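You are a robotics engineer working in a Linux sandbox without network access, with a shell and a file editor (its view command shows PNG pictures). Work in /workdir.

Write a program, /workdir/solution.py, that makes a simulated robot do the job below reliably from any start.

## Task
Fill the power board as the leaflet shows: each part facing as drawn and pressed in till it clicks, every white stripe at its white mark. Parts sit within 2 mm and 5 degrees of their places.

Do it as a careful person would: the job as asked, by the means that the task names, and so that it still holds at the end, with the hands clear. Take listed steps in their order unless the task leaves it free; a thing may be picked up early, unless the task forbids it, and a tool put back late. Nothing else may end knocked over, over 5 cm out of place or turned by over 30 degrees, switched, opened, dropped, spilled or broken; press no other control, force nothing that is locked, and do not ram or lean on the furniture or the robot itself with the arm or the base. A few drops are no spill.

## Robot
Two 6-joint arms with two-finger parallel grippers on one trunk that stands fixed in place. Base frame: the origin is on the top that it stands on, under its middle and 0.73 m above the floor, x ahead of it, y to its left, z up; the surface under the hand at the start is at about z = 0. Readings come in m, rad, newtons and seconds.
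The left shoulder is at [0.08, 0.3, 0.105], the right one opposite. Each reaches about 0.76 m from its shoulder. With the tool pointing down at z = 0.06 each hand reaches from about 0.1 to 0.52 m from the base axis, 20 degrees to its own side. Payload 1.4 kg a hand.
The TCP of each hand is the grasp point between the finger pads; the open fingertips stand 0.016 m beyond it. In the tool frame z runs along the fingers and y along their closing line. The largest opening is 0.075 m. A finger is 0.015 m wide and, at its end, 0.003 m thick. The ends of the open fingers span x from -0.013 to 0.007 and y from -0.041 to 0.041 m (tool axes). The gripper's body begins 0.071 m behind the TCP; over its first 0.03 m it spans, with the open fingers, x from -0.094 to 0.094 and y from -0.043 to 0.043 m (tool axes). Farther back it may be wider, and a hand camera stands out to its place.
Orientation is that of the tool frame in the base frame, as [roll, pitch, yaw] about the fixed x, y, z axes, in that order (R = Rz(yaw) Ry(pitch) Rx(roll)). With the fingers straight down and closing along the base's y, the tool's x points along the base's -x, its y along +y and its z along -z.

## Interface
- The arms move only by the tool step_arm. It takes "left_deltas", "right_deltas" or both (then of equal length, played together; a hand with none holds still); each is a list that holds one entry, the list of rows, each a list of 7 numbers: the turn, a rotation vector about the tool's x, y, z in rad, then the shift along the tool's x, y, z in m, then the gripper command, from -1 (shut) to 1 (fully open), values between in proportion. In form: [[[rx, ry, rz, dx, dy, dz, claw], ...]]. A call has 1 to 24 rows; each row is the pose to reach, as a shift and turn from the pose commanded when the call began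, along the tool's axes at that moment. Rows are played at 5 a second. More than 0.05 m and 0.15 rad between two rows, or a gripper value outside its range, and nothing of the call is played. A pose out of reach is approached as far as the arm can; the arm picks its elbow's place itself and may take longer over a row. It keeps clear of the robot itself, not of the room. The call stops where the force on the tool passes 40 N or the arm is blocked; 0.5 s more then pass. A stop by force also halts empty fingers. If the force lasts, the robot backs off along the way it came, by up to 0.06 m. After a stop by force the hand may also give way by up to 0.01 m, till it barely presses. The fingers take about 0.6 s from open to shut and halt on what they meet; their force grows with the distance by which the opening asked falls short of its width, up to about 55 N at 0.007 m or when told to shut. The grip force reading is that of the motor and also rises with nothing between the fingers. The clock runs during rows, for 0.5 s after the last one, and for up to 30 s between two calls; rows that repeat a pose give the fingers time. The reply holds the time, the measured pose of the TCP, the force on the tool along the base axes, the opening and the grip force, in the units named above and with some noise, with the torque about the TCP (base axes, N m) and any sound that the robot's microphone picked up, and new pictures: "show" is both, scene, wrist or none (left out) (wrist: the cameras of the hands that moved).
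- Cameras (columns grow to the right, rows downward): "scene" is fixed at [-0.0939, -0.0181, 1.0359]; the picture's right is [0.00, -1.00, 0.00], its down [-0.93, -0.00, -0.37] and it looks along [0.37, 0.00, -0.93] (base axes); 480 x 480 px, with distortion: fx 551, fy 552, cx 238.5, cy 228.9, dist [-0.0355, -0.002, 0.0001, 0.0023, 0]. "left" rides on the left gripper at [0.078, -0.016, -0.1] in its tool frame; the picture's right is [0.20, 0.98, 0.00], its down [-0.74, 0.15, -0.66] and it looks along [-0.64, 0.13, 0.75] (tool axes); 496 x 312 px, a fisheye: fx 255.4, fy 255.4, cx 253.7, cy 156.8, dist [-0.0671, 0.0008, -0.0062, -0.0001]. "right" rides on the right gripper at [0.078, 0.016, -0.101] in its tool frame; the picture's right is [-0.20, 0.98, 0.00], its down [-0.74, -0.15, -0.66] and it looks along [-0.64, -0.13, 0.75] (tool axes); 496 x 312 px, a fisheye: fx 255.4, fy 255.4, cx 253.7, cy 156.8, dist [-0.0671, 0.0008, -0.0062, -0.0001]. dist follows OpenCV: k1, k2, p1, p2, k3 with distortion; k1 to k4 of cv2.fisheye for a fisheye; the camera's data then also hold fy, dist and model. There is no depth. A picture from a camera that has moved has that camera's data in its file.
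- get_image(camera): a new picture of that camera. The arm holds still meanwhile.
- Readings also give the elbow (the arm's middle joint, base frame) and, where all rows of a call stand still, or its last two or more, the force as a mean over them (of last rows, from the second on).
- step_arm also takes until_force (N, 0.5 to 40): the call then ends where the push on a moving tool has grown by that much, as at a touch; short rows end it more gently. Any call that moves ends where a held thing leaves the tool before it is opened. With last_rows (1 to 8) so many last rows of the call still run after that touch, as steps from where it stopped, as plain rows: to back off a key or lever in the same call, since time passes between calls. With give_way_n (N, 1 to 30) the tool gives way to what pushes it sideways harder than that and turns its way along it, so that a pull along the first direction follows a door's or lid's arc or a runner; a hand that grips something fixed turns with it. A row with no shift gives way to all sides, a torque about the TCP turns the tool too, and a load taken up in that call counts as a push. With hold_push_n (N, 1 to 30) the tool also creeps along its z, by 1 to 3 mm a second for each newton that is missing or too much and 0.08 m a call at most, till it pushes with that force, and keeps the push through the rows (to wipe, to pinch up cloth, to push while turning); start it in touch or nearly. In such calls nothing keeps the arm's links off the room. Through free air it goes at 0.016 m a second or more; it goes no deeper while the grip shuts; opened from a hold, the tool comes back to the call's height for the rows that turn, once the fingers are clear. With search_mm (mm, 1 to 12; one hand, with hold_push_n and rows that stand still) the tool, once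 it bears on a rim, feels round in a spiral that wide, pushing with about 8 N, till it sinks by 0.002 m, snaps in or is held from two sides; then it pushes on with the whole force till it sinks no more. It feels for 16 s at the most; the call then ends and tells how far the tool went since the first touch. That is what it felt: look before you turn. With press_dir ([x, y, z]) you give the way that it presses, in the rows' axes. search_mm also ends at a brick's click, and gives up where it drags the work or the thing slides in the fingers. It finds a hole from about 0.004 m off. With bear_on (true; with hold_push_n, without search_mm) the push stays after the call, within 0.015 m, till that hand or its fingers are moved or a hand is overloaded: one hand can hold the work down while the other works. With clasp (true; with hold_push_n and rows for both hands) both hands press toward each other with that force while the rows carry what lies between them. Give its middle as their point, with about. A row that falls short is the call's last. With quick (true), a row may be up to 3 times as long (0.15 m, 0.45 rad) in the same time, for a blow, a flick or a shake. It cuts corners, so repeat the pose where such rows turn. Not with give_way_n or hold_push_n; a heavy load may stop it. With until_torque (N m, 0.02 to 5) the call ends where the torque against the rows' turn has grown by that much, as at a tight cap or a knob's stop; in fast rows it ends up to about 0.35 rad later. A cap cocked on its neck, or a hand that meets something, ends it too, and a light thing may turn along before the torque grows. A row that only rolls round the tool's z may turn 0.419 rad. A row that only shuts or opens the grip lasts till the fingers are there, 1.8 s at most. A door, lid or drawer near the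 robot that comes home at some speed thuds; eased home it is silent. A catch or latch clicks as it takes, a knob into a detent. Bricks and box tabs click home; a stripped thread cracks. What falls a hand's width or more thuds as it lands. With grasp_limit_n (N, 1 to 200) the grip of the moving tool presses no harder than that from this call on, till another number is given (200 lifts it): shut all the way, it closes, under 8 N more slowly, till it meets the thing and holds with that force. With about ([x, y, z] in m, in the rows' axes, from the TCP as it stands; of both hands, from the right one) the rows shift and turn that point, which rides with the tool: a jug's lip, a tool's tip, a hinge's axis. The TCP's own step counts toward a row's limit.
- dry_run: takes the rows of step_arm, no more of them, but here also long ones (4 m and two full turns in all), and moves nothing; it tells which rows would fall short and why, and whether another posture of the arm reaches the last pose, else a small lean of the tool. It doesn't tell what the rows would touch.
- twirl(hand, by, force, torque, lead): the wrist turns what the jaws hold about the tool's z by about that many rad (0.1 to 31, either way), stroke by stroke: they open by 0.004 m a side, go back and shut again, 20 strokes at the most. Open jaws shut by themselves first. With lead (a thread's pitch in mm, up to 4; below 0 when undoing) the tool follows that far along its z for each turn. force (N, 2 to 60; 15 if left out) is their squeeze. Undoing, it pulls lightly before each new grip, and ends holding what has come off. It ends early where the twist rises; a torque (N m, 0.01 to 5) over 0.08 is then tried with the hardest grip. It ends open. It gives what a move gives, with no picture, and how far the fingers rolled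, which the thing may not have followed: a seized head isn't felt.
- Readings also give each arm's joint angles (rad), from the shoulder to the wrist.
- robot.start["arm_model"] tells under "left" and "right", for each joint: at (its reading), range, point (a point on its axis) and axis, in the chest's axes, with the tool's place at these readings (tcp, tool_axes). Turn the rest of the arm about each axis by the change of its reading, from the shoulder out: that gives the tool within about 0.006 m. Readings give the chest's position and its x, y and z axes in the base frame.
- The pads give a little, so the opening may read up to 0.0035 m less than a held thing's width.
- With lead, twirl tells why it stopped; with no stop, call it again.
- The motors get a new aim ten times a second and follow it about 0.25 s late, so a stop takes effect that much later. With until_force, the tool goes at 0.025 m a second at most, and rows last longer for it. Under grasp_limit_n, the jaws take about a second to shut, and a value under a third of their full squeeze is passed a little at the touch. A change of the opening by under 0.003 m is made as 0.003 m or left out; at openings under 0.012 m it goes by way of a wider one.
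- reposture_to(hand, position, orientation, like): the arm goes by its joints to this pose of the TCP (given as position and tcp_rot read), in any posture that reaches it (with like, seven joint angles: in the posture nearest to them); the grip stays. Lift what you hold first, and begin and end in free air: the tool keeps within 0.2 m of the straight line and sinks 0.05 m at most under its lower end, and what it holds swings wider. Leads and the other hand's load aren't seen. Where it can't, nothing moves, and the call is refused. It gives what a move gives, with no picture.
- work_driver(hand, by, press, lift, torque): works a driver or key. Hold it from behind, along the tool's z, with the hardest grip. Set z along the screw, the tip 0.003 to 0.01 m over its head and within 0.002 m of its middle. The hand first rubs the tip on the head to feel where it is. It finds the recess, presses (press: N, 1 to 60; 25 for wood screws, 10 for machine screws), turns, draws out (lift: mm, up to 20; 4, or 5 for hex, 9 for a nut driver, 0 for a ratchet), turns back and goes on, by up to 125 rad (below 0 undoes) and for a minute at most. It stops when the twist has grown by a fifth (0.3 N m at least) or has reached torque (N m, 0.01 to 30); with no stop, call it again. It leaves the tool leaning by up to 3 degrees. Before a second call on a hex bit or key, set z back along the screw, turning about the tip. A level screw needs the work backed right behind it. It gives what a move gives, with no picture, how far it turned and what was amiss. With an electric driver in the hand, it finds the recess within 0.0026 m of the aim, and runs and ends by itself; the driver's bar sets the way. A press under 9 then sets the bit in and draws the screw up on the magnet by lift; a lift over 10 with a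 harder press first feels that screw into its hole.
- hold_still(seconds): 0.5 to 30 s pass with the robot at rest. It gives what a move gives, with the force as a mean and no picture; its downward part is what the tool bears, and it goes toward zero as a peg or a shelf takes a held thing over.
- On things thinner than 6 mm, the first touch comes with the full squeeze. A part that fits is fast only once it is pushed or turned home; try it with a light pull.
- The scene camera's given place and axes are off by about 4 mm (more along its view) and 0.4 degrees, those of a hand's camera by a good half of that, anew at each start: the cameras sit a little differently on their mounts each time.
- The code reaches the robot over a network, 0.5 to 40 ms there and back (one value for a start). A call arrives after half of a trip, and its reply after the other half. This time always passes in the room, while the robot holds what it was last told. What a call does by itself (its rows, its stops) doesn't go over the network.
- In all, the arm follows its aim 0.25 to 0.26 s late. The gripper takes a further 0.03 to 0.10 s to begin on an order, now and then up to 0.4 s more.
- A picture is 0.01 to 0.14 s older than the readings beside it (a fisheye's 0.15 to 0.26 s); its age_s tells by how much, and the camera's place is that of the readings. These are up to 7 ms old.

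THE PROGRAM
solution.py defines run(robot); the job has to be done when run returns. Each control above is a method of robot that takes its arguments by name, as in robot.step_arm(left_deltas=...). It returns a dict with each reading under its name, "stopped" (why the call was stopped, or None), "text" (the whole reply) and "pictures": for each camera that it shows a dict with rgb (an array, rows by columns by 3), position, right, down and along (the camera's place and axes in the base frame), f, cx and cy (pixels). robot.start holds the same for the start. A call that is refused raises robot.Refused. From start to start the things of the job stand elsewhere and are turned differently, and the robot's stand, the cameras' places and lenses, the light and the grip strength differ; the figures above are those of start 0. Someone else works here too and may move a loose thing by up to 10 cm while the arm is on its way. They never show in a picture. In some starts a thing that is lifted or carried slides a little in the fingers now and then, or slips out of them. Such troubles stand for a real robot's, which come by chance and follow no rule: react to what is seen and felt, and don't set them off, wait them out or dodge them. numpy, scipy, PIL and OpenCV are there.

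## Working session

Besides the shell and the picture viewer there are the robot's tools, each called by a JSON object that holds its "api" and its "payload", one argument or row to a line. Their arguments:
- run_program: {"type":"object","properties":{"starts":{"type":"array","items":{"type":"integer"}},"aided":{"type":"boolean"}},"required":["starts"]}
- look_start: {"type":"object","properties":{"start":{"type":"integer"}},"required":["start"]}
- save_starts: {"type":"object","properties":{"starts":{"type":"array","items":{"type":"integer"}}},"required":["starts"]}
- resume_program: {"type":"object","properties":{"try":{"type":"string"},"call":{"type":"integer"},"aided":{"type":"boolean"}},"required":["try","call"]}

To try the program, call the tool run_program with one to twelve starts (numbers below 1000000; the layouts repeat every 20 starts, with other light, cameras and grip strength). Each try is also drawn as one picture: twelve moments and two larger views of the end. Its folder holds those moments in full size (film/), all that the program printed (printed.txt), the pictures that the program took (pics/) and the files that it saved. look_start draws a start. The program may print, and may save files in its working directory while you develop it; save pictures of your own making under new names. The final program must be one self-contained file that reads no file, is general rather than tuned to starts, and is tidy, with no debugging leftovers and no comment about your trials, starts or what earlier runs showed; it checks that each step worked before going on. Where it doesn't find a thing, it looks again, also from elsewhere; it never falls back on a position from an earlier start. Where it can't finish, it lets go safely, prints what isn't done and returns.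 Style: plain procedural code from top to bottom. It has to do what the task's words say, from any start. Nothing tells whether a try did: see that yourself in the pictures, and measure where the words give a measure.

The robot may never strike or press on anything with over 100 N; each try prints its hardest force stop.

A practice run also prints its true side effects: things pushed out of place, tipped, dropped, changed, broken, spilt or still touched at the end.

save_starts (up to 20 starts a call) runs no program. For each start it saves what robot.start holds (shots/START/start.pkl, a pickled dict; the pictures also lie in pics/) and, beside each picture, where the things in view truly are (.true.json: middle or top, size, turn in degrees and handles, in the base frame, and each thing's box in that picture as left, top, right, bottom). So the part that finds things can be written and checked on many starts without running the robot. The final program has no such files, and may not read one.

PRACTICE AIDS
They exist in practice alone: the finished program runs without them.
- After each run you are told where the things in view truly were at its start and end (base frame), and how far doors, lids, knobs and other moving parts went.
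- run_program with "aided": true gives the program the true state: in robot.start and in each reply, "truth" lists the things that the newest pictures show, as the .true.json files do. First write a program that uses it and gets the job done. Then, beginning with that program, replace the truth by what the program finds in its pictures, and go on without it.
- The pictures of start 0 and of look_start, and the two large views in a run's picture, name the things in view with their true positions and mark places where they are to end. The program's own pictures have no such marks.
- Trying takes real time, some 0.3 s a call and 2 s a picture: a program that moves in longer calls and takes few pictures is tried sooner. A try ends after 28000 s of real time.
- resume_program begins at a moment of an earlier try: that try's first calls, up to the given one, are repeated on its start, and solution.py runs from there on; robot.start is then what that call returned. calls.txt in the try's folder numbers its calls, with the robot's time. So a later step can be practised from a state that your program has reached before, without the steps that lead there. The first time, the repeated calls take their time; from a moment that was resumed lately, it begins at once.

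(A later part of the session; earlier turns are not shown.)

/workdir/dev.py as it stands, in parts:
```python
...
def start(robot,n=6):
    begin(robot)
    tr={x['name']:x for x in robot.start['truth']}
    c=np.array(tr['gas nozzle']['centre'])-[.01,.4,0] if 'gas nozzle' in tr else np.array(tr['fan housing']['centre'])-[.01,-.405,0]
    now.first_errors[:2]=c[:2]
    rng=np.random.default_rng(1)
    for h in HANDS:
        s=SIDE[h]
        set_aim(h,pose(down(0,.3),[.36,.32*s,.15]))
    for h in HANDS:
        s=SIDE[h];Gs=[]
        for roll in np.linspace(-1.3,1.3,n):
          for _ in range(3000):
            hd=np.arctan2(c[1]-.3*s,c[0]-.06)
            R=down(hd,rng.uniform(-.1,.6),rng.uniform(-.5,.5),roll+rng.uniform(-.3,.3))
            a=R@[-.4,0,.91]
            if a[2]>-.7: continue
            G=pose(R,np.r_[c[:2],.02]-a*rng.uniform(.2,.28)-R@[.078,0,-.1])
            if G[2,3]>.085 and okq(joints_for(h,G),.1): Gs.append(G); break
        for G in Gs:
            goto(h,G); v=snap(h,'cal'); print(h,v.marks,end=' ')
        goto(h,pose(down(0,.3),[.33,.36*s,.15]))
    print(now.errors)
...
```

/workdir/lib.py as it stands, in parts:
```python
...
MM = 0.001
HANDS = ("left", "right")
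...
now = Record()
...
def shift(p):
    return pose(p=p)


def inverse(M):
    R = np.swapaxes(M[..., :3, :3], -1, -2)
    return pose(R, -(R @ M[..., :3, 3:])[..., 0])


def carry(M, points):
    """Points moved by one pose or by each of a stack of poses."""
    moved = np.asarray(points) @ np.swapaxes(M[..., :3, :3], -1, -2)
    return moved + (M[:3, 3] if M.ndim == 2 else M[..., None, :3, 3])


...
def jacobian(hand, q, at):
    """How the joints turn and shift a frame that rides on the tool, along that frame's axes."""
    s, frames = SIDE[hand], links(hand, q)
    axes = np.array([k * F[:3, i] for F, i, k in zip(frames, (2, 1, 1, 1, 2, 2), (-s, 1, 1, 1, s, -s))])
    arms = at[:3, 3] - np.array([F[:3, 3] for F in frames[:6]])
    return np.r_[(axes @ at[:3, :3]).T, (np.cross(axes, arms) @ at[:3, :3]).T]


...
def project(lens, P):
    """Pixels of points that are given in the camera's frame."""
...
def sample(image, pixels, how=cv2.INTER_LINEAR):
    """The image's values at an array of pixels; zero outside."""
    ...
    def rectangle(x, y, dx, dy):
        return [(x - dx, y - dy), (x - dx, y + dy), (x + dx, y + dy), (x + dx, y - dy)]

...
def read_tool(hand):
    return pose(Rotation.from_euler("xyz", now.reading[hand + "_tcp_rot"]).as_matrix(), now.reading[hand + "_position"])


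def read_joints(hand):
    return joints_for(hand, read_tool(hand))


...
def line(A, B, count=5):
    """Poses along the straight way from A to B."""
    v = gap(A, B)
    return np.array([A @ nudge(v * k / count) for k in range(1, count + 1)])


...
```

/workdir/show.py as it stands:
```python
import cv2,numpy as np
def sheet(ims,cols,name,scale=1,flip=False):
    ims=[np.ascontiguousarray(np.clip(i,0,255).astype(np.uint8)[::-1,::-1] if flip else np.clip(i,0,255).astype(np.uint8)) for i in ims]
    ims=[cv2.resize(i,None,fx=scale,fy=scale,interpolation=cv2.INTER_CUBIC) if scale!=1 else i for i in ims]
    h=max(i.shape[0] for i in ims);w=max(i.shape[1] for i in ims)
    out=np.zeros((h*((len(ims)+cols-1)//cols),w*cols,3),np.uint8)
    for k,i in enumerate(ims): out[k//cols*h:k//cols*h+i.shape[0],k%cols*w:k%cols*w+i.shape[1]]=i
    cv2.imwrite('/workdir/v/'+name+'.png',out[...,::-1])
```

```bash
cd /workdir; cat > truth.py <<'E'
import json,glob
def things(s):
    return json.load(open(glob.glob(f'/workdir/shots/{s}/pics/*scene*.true.json')[0]))['things']
E
python -c "
from truth import *
import numpy as np, matplotlib
" 2>&1 | tail -1
python - <<'E'
from truth import *
import numpy as np,cv2
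col={'striped capacitor':(128,0,0),'board relay':(255,120,0),'ring choke':(0,160,0),'finned rectifier':(90,90,90),'board transformer':(0,200,220),'terminal block':(0,120,255),'cartridge fuse':(200,0,200),'control card':(0,0,220)}
ims=[]
for s in range(20):
    T=things(s); im=np.full((170,380,3),255,np.uint8)
    def P(x,y): return (int(190-y*270),int(170-x*260))
    tr={x['name']:x for x in T}
    c=np.array(tr['gas nozzle']['centre'])-[.01,.4,0] if 'gas nozzle' in tr else np.array(tr['fan housing']['centre'])-[.01,-.405,0]
    cv2.rectangle(im,P(c[0]-.075,c[1]-.11),P(c[0]+.075,c[1]+.11),(0,120,0),1)
    for sy in (.3,-.3): cv2.circle(im,P(.06,sy),12,(0,0,0),1); cv2.circle(im,P(.06,sy),int(.46*265),(200,200,200),1)
    cv2.circle(im,P(0,0),10,(0,0,0),1)
    cv2.line(im,P(c[0]+.215,c[1]-.2),P(c[0]+.215,c[1]+.2),(0,0,0),1)
    for t in T:
        x,y,z=t['centre']
        if t['name'] in col:
            cv2.circle(im,P(x,y),4,col[t['name']],-1)
            if t['name']!='cartridge fuse' and abs(t['tilt']-90)>12: cv2.putText(im,str(t['tilt']),P(x,y-.02),0,.3,(0,0,0))
        elif 'leaflet' not in t['name'] and t['size'][0]<.3:
            R=cv2.boxPoints(((x,y),(t['size'][0],t['size'][1]),t['yaw'])); cv2.polylines(im,[np.array([P(*p) for p in R])],True,(170,170,170))
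    cv2.putText(im,str(s),(3,12),0,.45,(0,0,255)); cv2.rectangle(im,(0,0),(379,169),(0,0,0))
    ims.append(im)
cv2.imwrite('v/a.png',np.vstack([np.hstack(ims[i:i+4]) for i in range(0,20,4)]))
import collections
d=collections.defaultdict(list)
for s in range(20):
    for t in things(s)[:12]: d[t['name']].append((t['tilt'],round(t['centre'][2]*1000)))
for k,v in d.items(): print(k,sorted(collections.Counter(v).items()))
E
```

```text
ModuleNotFoundError: No module named 'matplotlib'
striped capacitor [((90, 17), 4), ((90, 18), 53), ((101, 22), 1), ((102, 22), 1), ((103, 23), 1)]
board relay [((14, 17), 1), ((90, 8), 38), ((111, 12), 1)]
ring choke [((0, 26), 1), ((5, 28), 1), ((70, 13), 1), ((71, 13), 1), ((95, 8), 14), ((99, 14), 1)]
finned rectifier [((83, 16), 1), ((90, 13), 18), ((90, 16), 1)]
board transformer [((92, 16), 3), ((105, 19), 1), ((139, 22), 16)]
terminal block [((90, 8), 20)]
cartridge fuse [((0, 5), 33), ((0, 17), 1), ((9, 17), 2), ((81, 5), 1), ((83, 5), 1), ((99, 5), 1), ((135, 5), 1)]
control card [((90, 6), 14), ((90, 18), 4), ((94, 11), 1), ((106, 11), 1)]
fan rotor [((0, 12), 1)]
```

View /workdir/v/a.png

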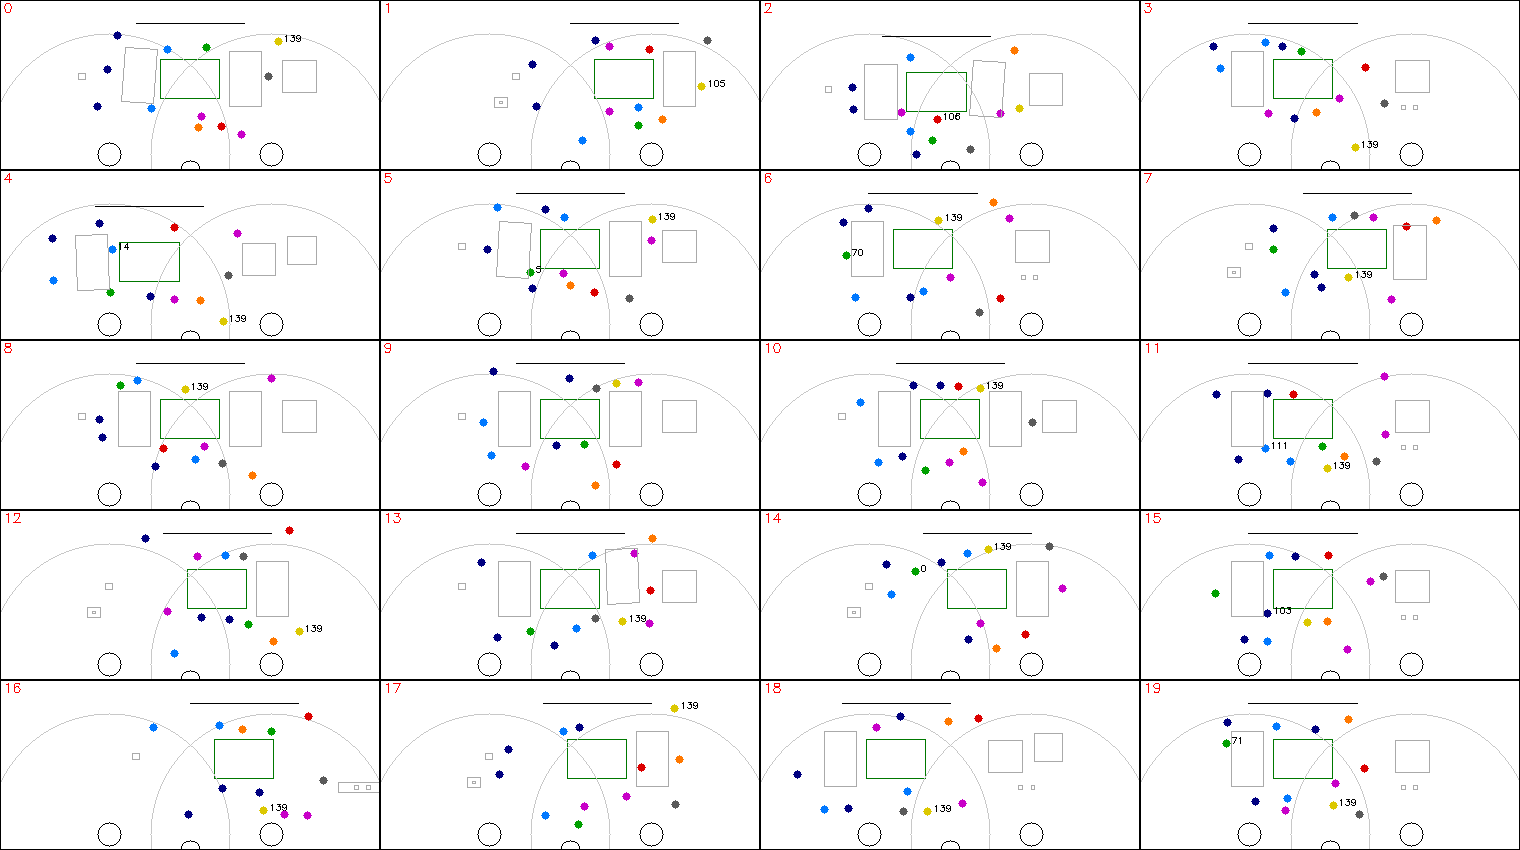

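```bash
cd /workdir; python - <<'E'
from dev import *
from show import sheet
D=pickle.load(open('runs/007_start0/log.pkl','rb'))
L=[d for d in D['log'] if d['tag']=='g']
print(len(L))
for i,d in enumerate(L):
    C=inverse(d['tools']['right'])@d['camera']; print(i,(C[:3,3]*1000).round(),d['marks'],end='; ')
print(D['errors'])
ims=[]
for i,d in enumerate(L[:28:2][:12]):
    im=d['rgb'].copy(); C=inverse(d['camera'])@d['tools']['right']
    for a,c in zip(np.eye(3),[(255,0,0),(0,255,0),(0,0,255)]):
        p=project(d['lens'],carry(C,np.array([[0,0,0],a*.02]))).round().astype(int); cv2.line(im,tuple(p[0]),tuple(p[1]),c,1)
    cv2.putText(im,str(2*i),(5,20),0,.6,(255,255,0))
    ims.append(im)
sheet(ims,3,'a')
E
```

```text
27
0 [-129. -218.  -73.] 0; 1 [-219. -145.  -73.] 2; 2 [-266.  -41.  -72.] 0; 3 [-258.   74.  -71.] 0; 4 [-195.  173.  -71.] 0; 5 [-95. 229. -68.] 0; 6 [ 20. 234. -67.] 1; 7 [119. 192. -71.] 1; 8 [202. 141. -95.] 1; 9 [186.  72.  26.] 1; 10 [128. 167.  19.] 1; 11 [ 33. 221.  22.] 1; 12 [-79. 225.  21.] 1; 13 [-176.  177.   27.] 1; 14 [-241.   88.   23.] 1; 15 [-258.  -22.   27.] 1; 16 [-221. -126.   26.] 1; 17 [-139. -203.   25.] 1; 18 [-155. -187. -154.] 2; 19 [-208. -143. -147.] 2; 20 [-257.  -40. -146.] 4; 21 [-250.   69. -146.] 4; 22 [-191.  164. -147.] 4; 23 [ -96.  220. -149.] 2; 24 [  19.  227. -148.] 4; 25 [ 117.  177. -150.] 1; 26 [ 181.   90. -150.] 0; [ 0.3493  0.0007  0.0162  0.0067 -0.0247  0.0287  0.0223  0.0098 -0.003  -0.031   0.0011 -0.0007  0.0017 -0.0016  0.0064 -0.0034 -0.0043  0.0033  0.0105  0.0013 -0.0092  0.0006  0.0348 -0.0208
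 -0.0132  0.0051 -0.0067 -0.0021 -0.0002 -0.0014  0.      0.0018  0.0002  0.0027  0.0116  0.0141]
```

View /workdir/v/a.png

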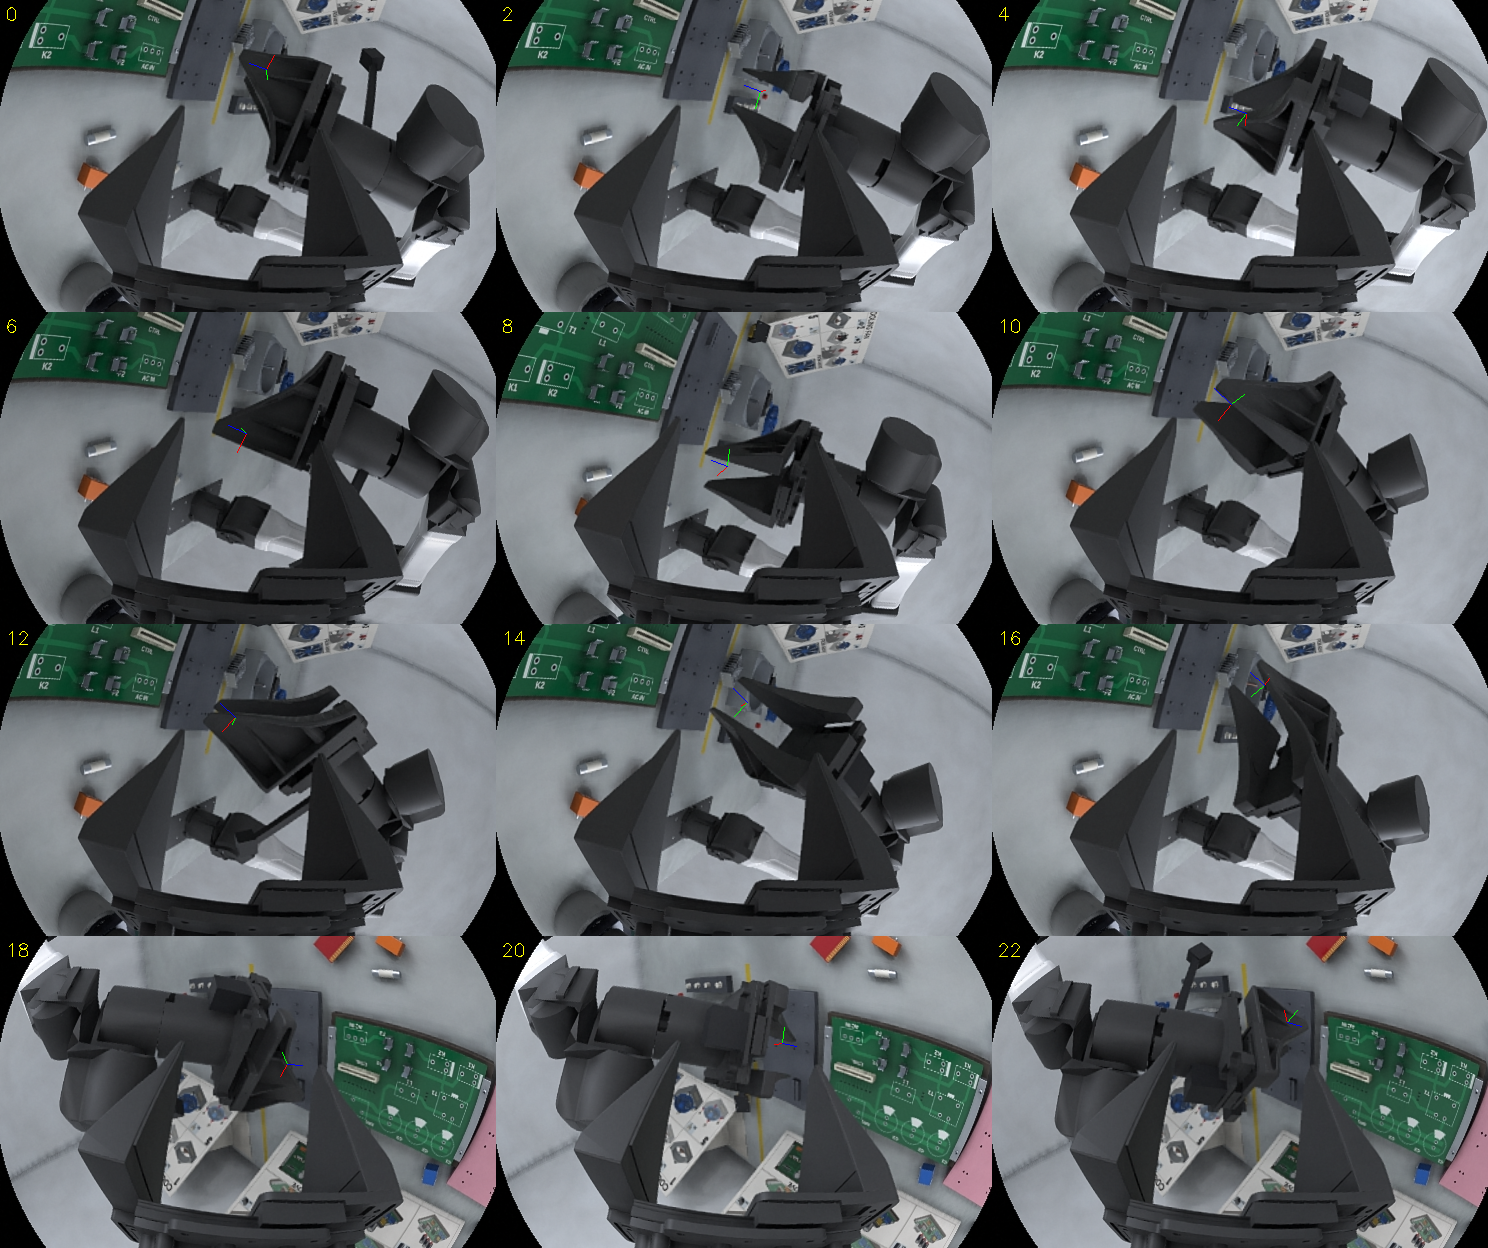

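```bash
cd /workdir; cat > carve.py <<'E'
from dev import *
from show import sheet
import sys
D=pickle.load(open(sys.argv[1],'rb'))
L=[d for d in D['log'] if d['tag']=='g']
print([round(d['widths']['right'],3) for d in L[:3]])
xs,ys,zs=np.arange(-130,110,2.),np.arange(-110,110,2.),np.arange(-200,30,2.)
P=np.stack(np.meshgrid(xs,ys,zs,indexing='ij'),-1).astype(np.float32)*MM
out=np.zeros(P.shape[:3])
for d in L:
    g=d['rgb'].astype(np.float32); bright=((g.max(-1)>100)|(g.max(-1)-g.min(-1)>30)).astype(np.float32)
    C=inverse(d['camera'])@d['tools']['right']
    out+=sample(bright,project(d['lens'],carry(C,P.reshape(-1,3)))).reshape(out.shape)
V=out<1.2
def pic(M,a,b):
    im=cv2.resize(np.clip(255-np.sqrt(M)*35-(M>0)*40,0,255).astype(np.uint8),None,fx=4,fy=4,interpolation=cv2.INTER_NEAREST); im=cv2.cvtColor(im,cv2.COLOR_GRAY2RGB)
    for i,v in enumerate(a):
        if v%20==0: cv2.line(im,(0,i*4+2),(999,i*4+2),(255,0,0) if v==0 else (120,160,255),1); cv2.putText(im,str(int(v)),(0,i*4),0,.35,(200,0,0))
    for i,v in enumerate(b):
        if v%20==0: cv2.line(im,(i*4+2,0),(i*4+2,999),(255,0,0) if v==0 else (120,160,255),1); cv2.putText(im,str(int(v)),(i*4,10),0,.35,(200,0,0))
    return im
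k=lambda z:int((z+200)/2)
sheet([pic(V.sum(1).T,zs,xs),pic(V.sum(0).T,zs,ys),pic(V[:,:,k(-100):k(-66)].sum(2).T,ys,xs),pic(V[:,:,k(-60):k(-56)].sum(2).T*8,ys,xs),pic(V[:,:,k(-40):k(-36)].sum(2).T*8,ys,xs),pic(V[:,:,k(-20):k(-16)].sum(2).T*8,ys,xs)],3,'a')
E
python carve.py runs/007_start0/log.pkl
```

```text
[0.04, 0.04, 0.04]
```

View /workdir/v/a.png

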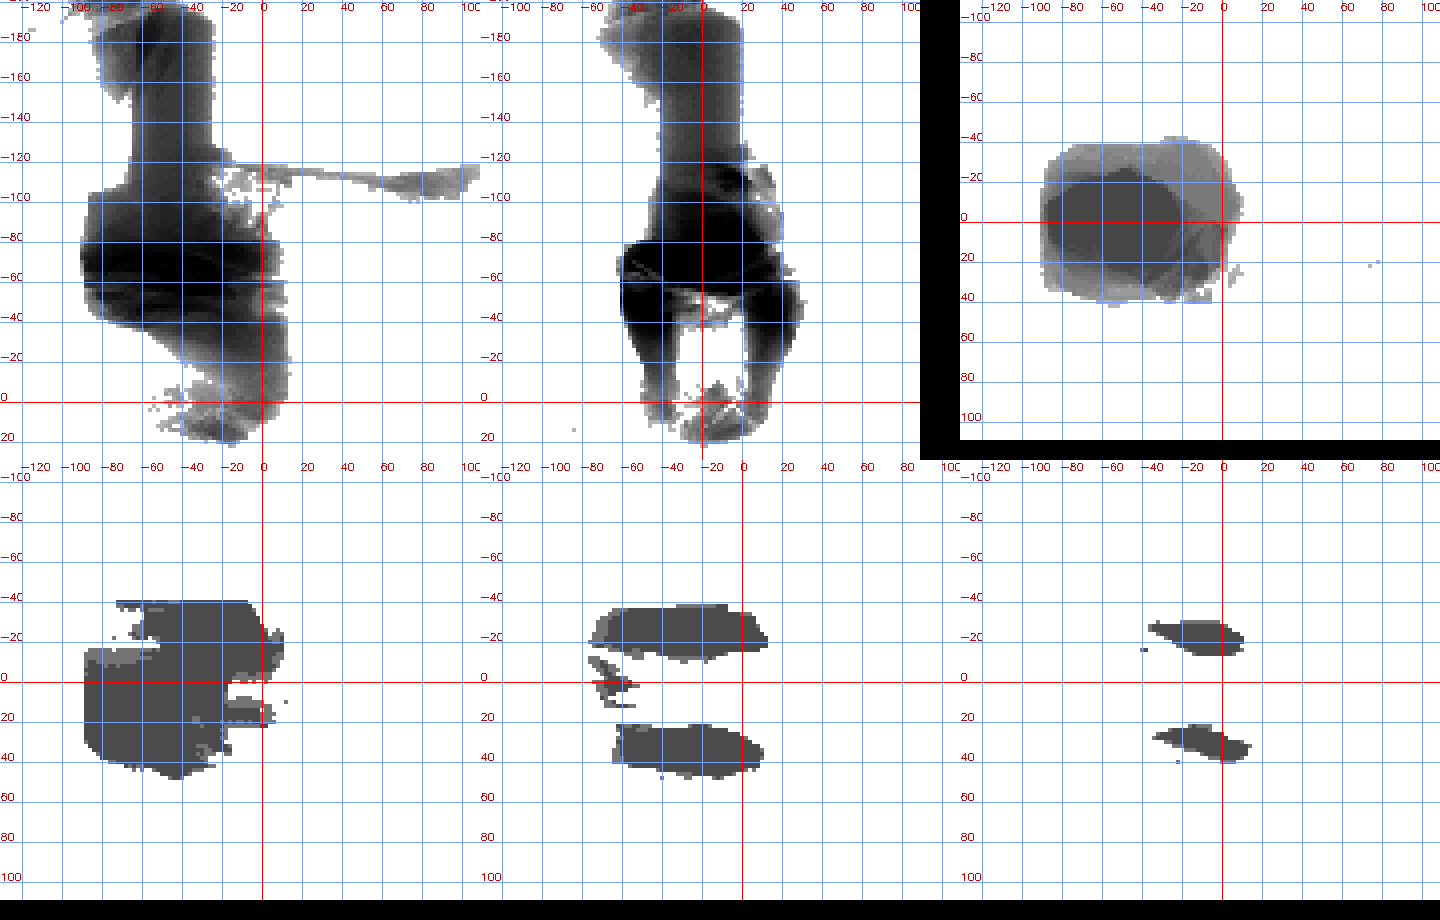

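```bash
cd /workdir; cat t5.py; ls runs/005_start0 runs/006_start0 runs/003_start0| head -40; head -c 1500 runs/008_start10/calls.txt
```

```text
from dev import *
for s in (0,20,10):
  L=pickle.load(open(f'runs/004_start{s}/log.pkl','rb'))
  for h in HANDS:
   for kinds in (('pic','hold'),('small','far')):
    A=[];B=[]
    for l in L:
        if l['h']!=h or l['k'] not in kinds: continue
        now.reading=r=l['r']; q=read_joints(h); G=read_tool(h)
        tau=jacobian(h,q,shift(G[:3,3])).T@np.r_[r[h+'_torque'],r[h+'_ft_force']]
        A.append(tau);B.append(l['qc']-q)
    A=np.array(A);B=np.array(B)
    k=(A*B).sum(0)/(B*B).sum(0)
    print(s,h,kinds[0],k.round(1),'resid',((A/k-B).std(0)*1000).round(1),'bias',((A/k-B).mean(0)*1000).round(1))
runs/003_start0:
calls.txt
film
film.png
log.pkl
pics
printed.txt
solution.py

runs/005_start0:
calls.txt
film
film.png
pics
printed.txt
solution.py

runs/006_start0:
calls.txt
film
film.png
log.pkl
pics
printed.txt
solution.py
1 1.0 s reposture_to
2 3.6 s step_arm
3 5.9 s step_arm
4 8.4 s step_arm
5 10.0 s step_arm
6 12.9 s step_arm
7 15.4 s step_arm
8 17.8 s step_arm
9 19.7 s step_arm
10 21.2 s hold_still
11 21.9 s reposture_to
12 23.5 s step_arm
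13 25.2 s step_arm
14 26.3 s step_arm
15 27.8 s hold_still
```

```bash
cd /workdir; cat > t6.py <<'E'
from dev import *
for s in (0,20):
  L=pickle.load(open(f'runs/004_start{s}/log.pkl','rb'))
  for h in HANDS:
    A=[];B=[];Q=[]
    for l in L:
        if l['h']!=h: continue
        now.reading=r=l['r']; q=read_joints(h); G=read_tool(h)
        J=jacobian(h,q,shift(G[:3,3]))
        A.append([J[:3].T@r[h+'_torque'],J[3:].T@r[h+'_ft_force']]);B.append(l['qc']-q);Q.append(q)
    A=np.array(A);B=np.array(B);Q=np.array(Q)
    print(s,h,len(A))
    for j in range(6):
        M=np.c_[A[:,0,j],A[:,1,j],np.ones(len(A))]
        c=np.linalg.lstsq(M,B[:,j],rcond=None)[0]
        print('  j',j+1,c.round(4),'res',((M@c-B[:,j]).std()*1000).round(1),'of',(B[:,j].std()*1000).round(1))
print(L[5]['r']['text'])
E
python t6.py
```

```text
0 left 54
  j 1 [ 0.0565 -0.0051 -0.001 ] res 4.1 of 5.4
  j 2 [-0.0372  0.0286 -0.0032] res 7.7 of 20.4
  j 3 [ 0.0173 -0.0093 -0.0017] res 4.4 of 16.5
  j 4 [-0.1536  0.0055 -0.0016] res 5.7 of 14.7
  j 5 [-0.2123  0.0133 -0.0001] res 7.0 of 13.6
  j 6 [-0.2743  0.005  -0.001 ] res 10.3 of 17.1
0 right 32
  j 1 [0.0785 0.0069 0.0011] res 4.1 of 4.6
  j 2 [ 0.1148  0.0137 -0.0047] res 16.5 of 17.5
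  j 3 [ 0.1238 -0.0085 -0.0005] res 4.6 of 16.2
  j 4 [-0.2303  0.0039 -0.0024] res 7.8 of 15.2
  j 5 [-0.2494  0.0051 -0.0003] res 5.3 of 12.3
  j 6 [-0.2902  0.0188  0.0012] res 11.5 of 16.6
20 left 55
  j 1 [ 0.0457 -0.0078 -0.0001] res 3.4 of 5.3
  j 2 [ 0.0068  0.0285 -0.0047] res 12.0 of 19.8
  j 3 [ 0.0404 -0.0093 -0.0026] res 4.4 of 16.3
  j 4 [-0.1708  0.0055 -0.0016] res 6.6 of 15.4
  j 5 [-0.2369  0.0014 -0.0003] res 7.4 of 14.6
  j 6 [-0.296   0.0162 -0.0021] res 7.6 of 15.9
20 right 33
  j 1 [-0.0328 -0.0039  0.0019] res 4.4 of 4.7
  j 2 [-0.1075  0.0189 -0.0081] res 14.8 of 20.1
  j 3 [-0.0559 -0.0115 -0.0019] res 5.9 of 17.0
  j 4 [-0.187   0.005  -0.0018] res 9.3 of 14.8
  j 5 [-0.2418  0.0057 -0.0019] res 6.7 of 14.2
  j 6 [-0.183   0.0411 -0.0008] res 12.1 of 14.9
t: 4.6
left_position: [0.3779, 0.2672, 0.1302]
left_tcp_rot: [3.11, 0.241, 3.131]
left_ft_force: [4.7, 0.3, 2.1]
left_torque: [0.02, 0.07, -0.07]
left_width: 0.075
left_gripper_force: 0.0
left_joint angles: [0.117, 0.127, 0.0, 1.655, 1.122, 1.628, 0.105]
left_elbow: [0.113, 0.2939, 0.367]
right_position: [0.3976, -0.2948, 0.122]
right_tcp_rot: [3.133, -0.023, 3.138]
right_ft_force: [-0.6, 0.2, 0.1]
right_torque: [0.05, -0.01, 0.02]
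right_width: 0.075
right_gripper_force: 0.1
right_joint angles: [0.009, 0.452, 0.0, 1.285, 1.428, 1.56, 0.012]
right_elbow: [0.196, -0.2987, 0.3422]
left joints allow a turn about the tool's z of: [2.269, -1.92]
chest position: [0.0001, -0.0, 0.105]
chest axes: [[1.0, 0.0, 0.0], [0.0, 1.0, 0.0], [0.0, 0.0, 1.0]]
```

```bash
cd /workdir; python - <<'E'
import json,glob,numpy as np,collections
D=collections.defaultdict(list)
for s in range(20):
    T={}
    for f in glob.glob(f'shots/{s}/pics/*.true.json'):
        for t in json.load(open(f))['things']: T[(t['name'],tuple(t['centre']))]=t
    T=list(T.values()); tr={x['name']:x for x in T}
    c=np.array(tr['gas nozzle']['centre'])-[.01,.4,0] if 'gas nozzle' in tr else np.array(tr['fan housing']['centre'])-[.01,-.405,0]
    c[2]=0
    for t in T:
        D[t['name']].append((s,((np.array(t['centre'])-c)*1000).round(),t['size'],t['yaw'],t['tilt']))
for k,v in D.items():
    C=np.array([x[1] for x in v])
    print(k,len(v),C.min(0),C.max(0),v[0][2:], [x[0] for x in v] if 'pad' in k else '')
E
```

```text
striped capacitor 60 [-242.  -58.   17.] [193. 363.  23.] ([0.035, 0.035, 0.055], 100.0, 90) 
board relay 40 [-248.  -82.    8.] [159. 356.  17.] ([0.029, 0.016, 0.027], -165.0, 90) 
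ring choke 19 [-251. -118.    8.] [128. 323.  28.] ([0.032, 0.018, 0.038], -154.0, 95) 
finned rectifier 20 [-243. -308.   13.] [163.   9.  16.] ([0.05, 0.026, 0.045], 151.0, 83) 
board transformer 20 [-263. -326.   16.] [196.  30.  22.] ([0.042, 0.032, 0.043], 3.0, 139) 
terminal block 20 [-257. -306.    8.] [195.   4.   8.] ([0.032, 0.016, 0.025], 64.0, 90) 
cartridge fuse 40 [-244. -326.    5.] [163. 183.  17.] ([0.038, 0.01, 0.01], 95.0, 0) 
control card 20 [-191. -307.    6.] [226. 100.  18.] ([0.054, 0.011, 0.04], -45.0, 90) 
gas nozzle 13 [ 10. 400.  39.] [ 10. 400.  39.] ([0.025, 0.024, 0.078], -90.0, 0) 
pink parts pad 14 [ -4. 187.   6.] [ 13. 211.   6.] ([0.12, 0.21, 0.012], -94.0, 0) [0, 2, 3, 4, 5, 6, 8, 9, 10, 11, 13, 15, 18, 19]
grey parts pad 12 [ -13. -205.   11.] [  49. -189.   11.] ([0.12, 0.21, 0.021], -90.0, 0) [0, 1, 2, 5, 7, 8, 9, 10, 12, 13, 14, 17]
fan housing 14 [  10. -405.   21.] [  10. -405.   21.] ([0.124, 0.124, 0.042], -90.0, 0) 
copper contact tip 5 [-90. 455.  21.] [-90. 455.  21.] ([0.01, 0.01, 0.031], -90.0, 0) 
contact tip rack 5 [-90. 455.   6.] [-90. 455.   6.] ([0.05, 0.04, 0.012], -90.0, 0) 
push rivet 14 [-110. -507.   14.] [-110. -372.   14.] ([0.013, 0.013, 0.021], -90.0, 0) 
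fan rotor 2 [  45. -565.   12.] [  45. -565.   12.] ([0.107, 0.108, 0.024], -90.0, 0) 
cooling fan leaflet 1 [ 274. -570.  133.] [ 274. -570.  133.] ([0.42, 0.193, 0.265], -90.0, 0) 
rivet rack 1 [-110. -440.    8.] [-110. -440.    8.] ([0.18, 0.036, 0.015], -90.0, 0) 
```

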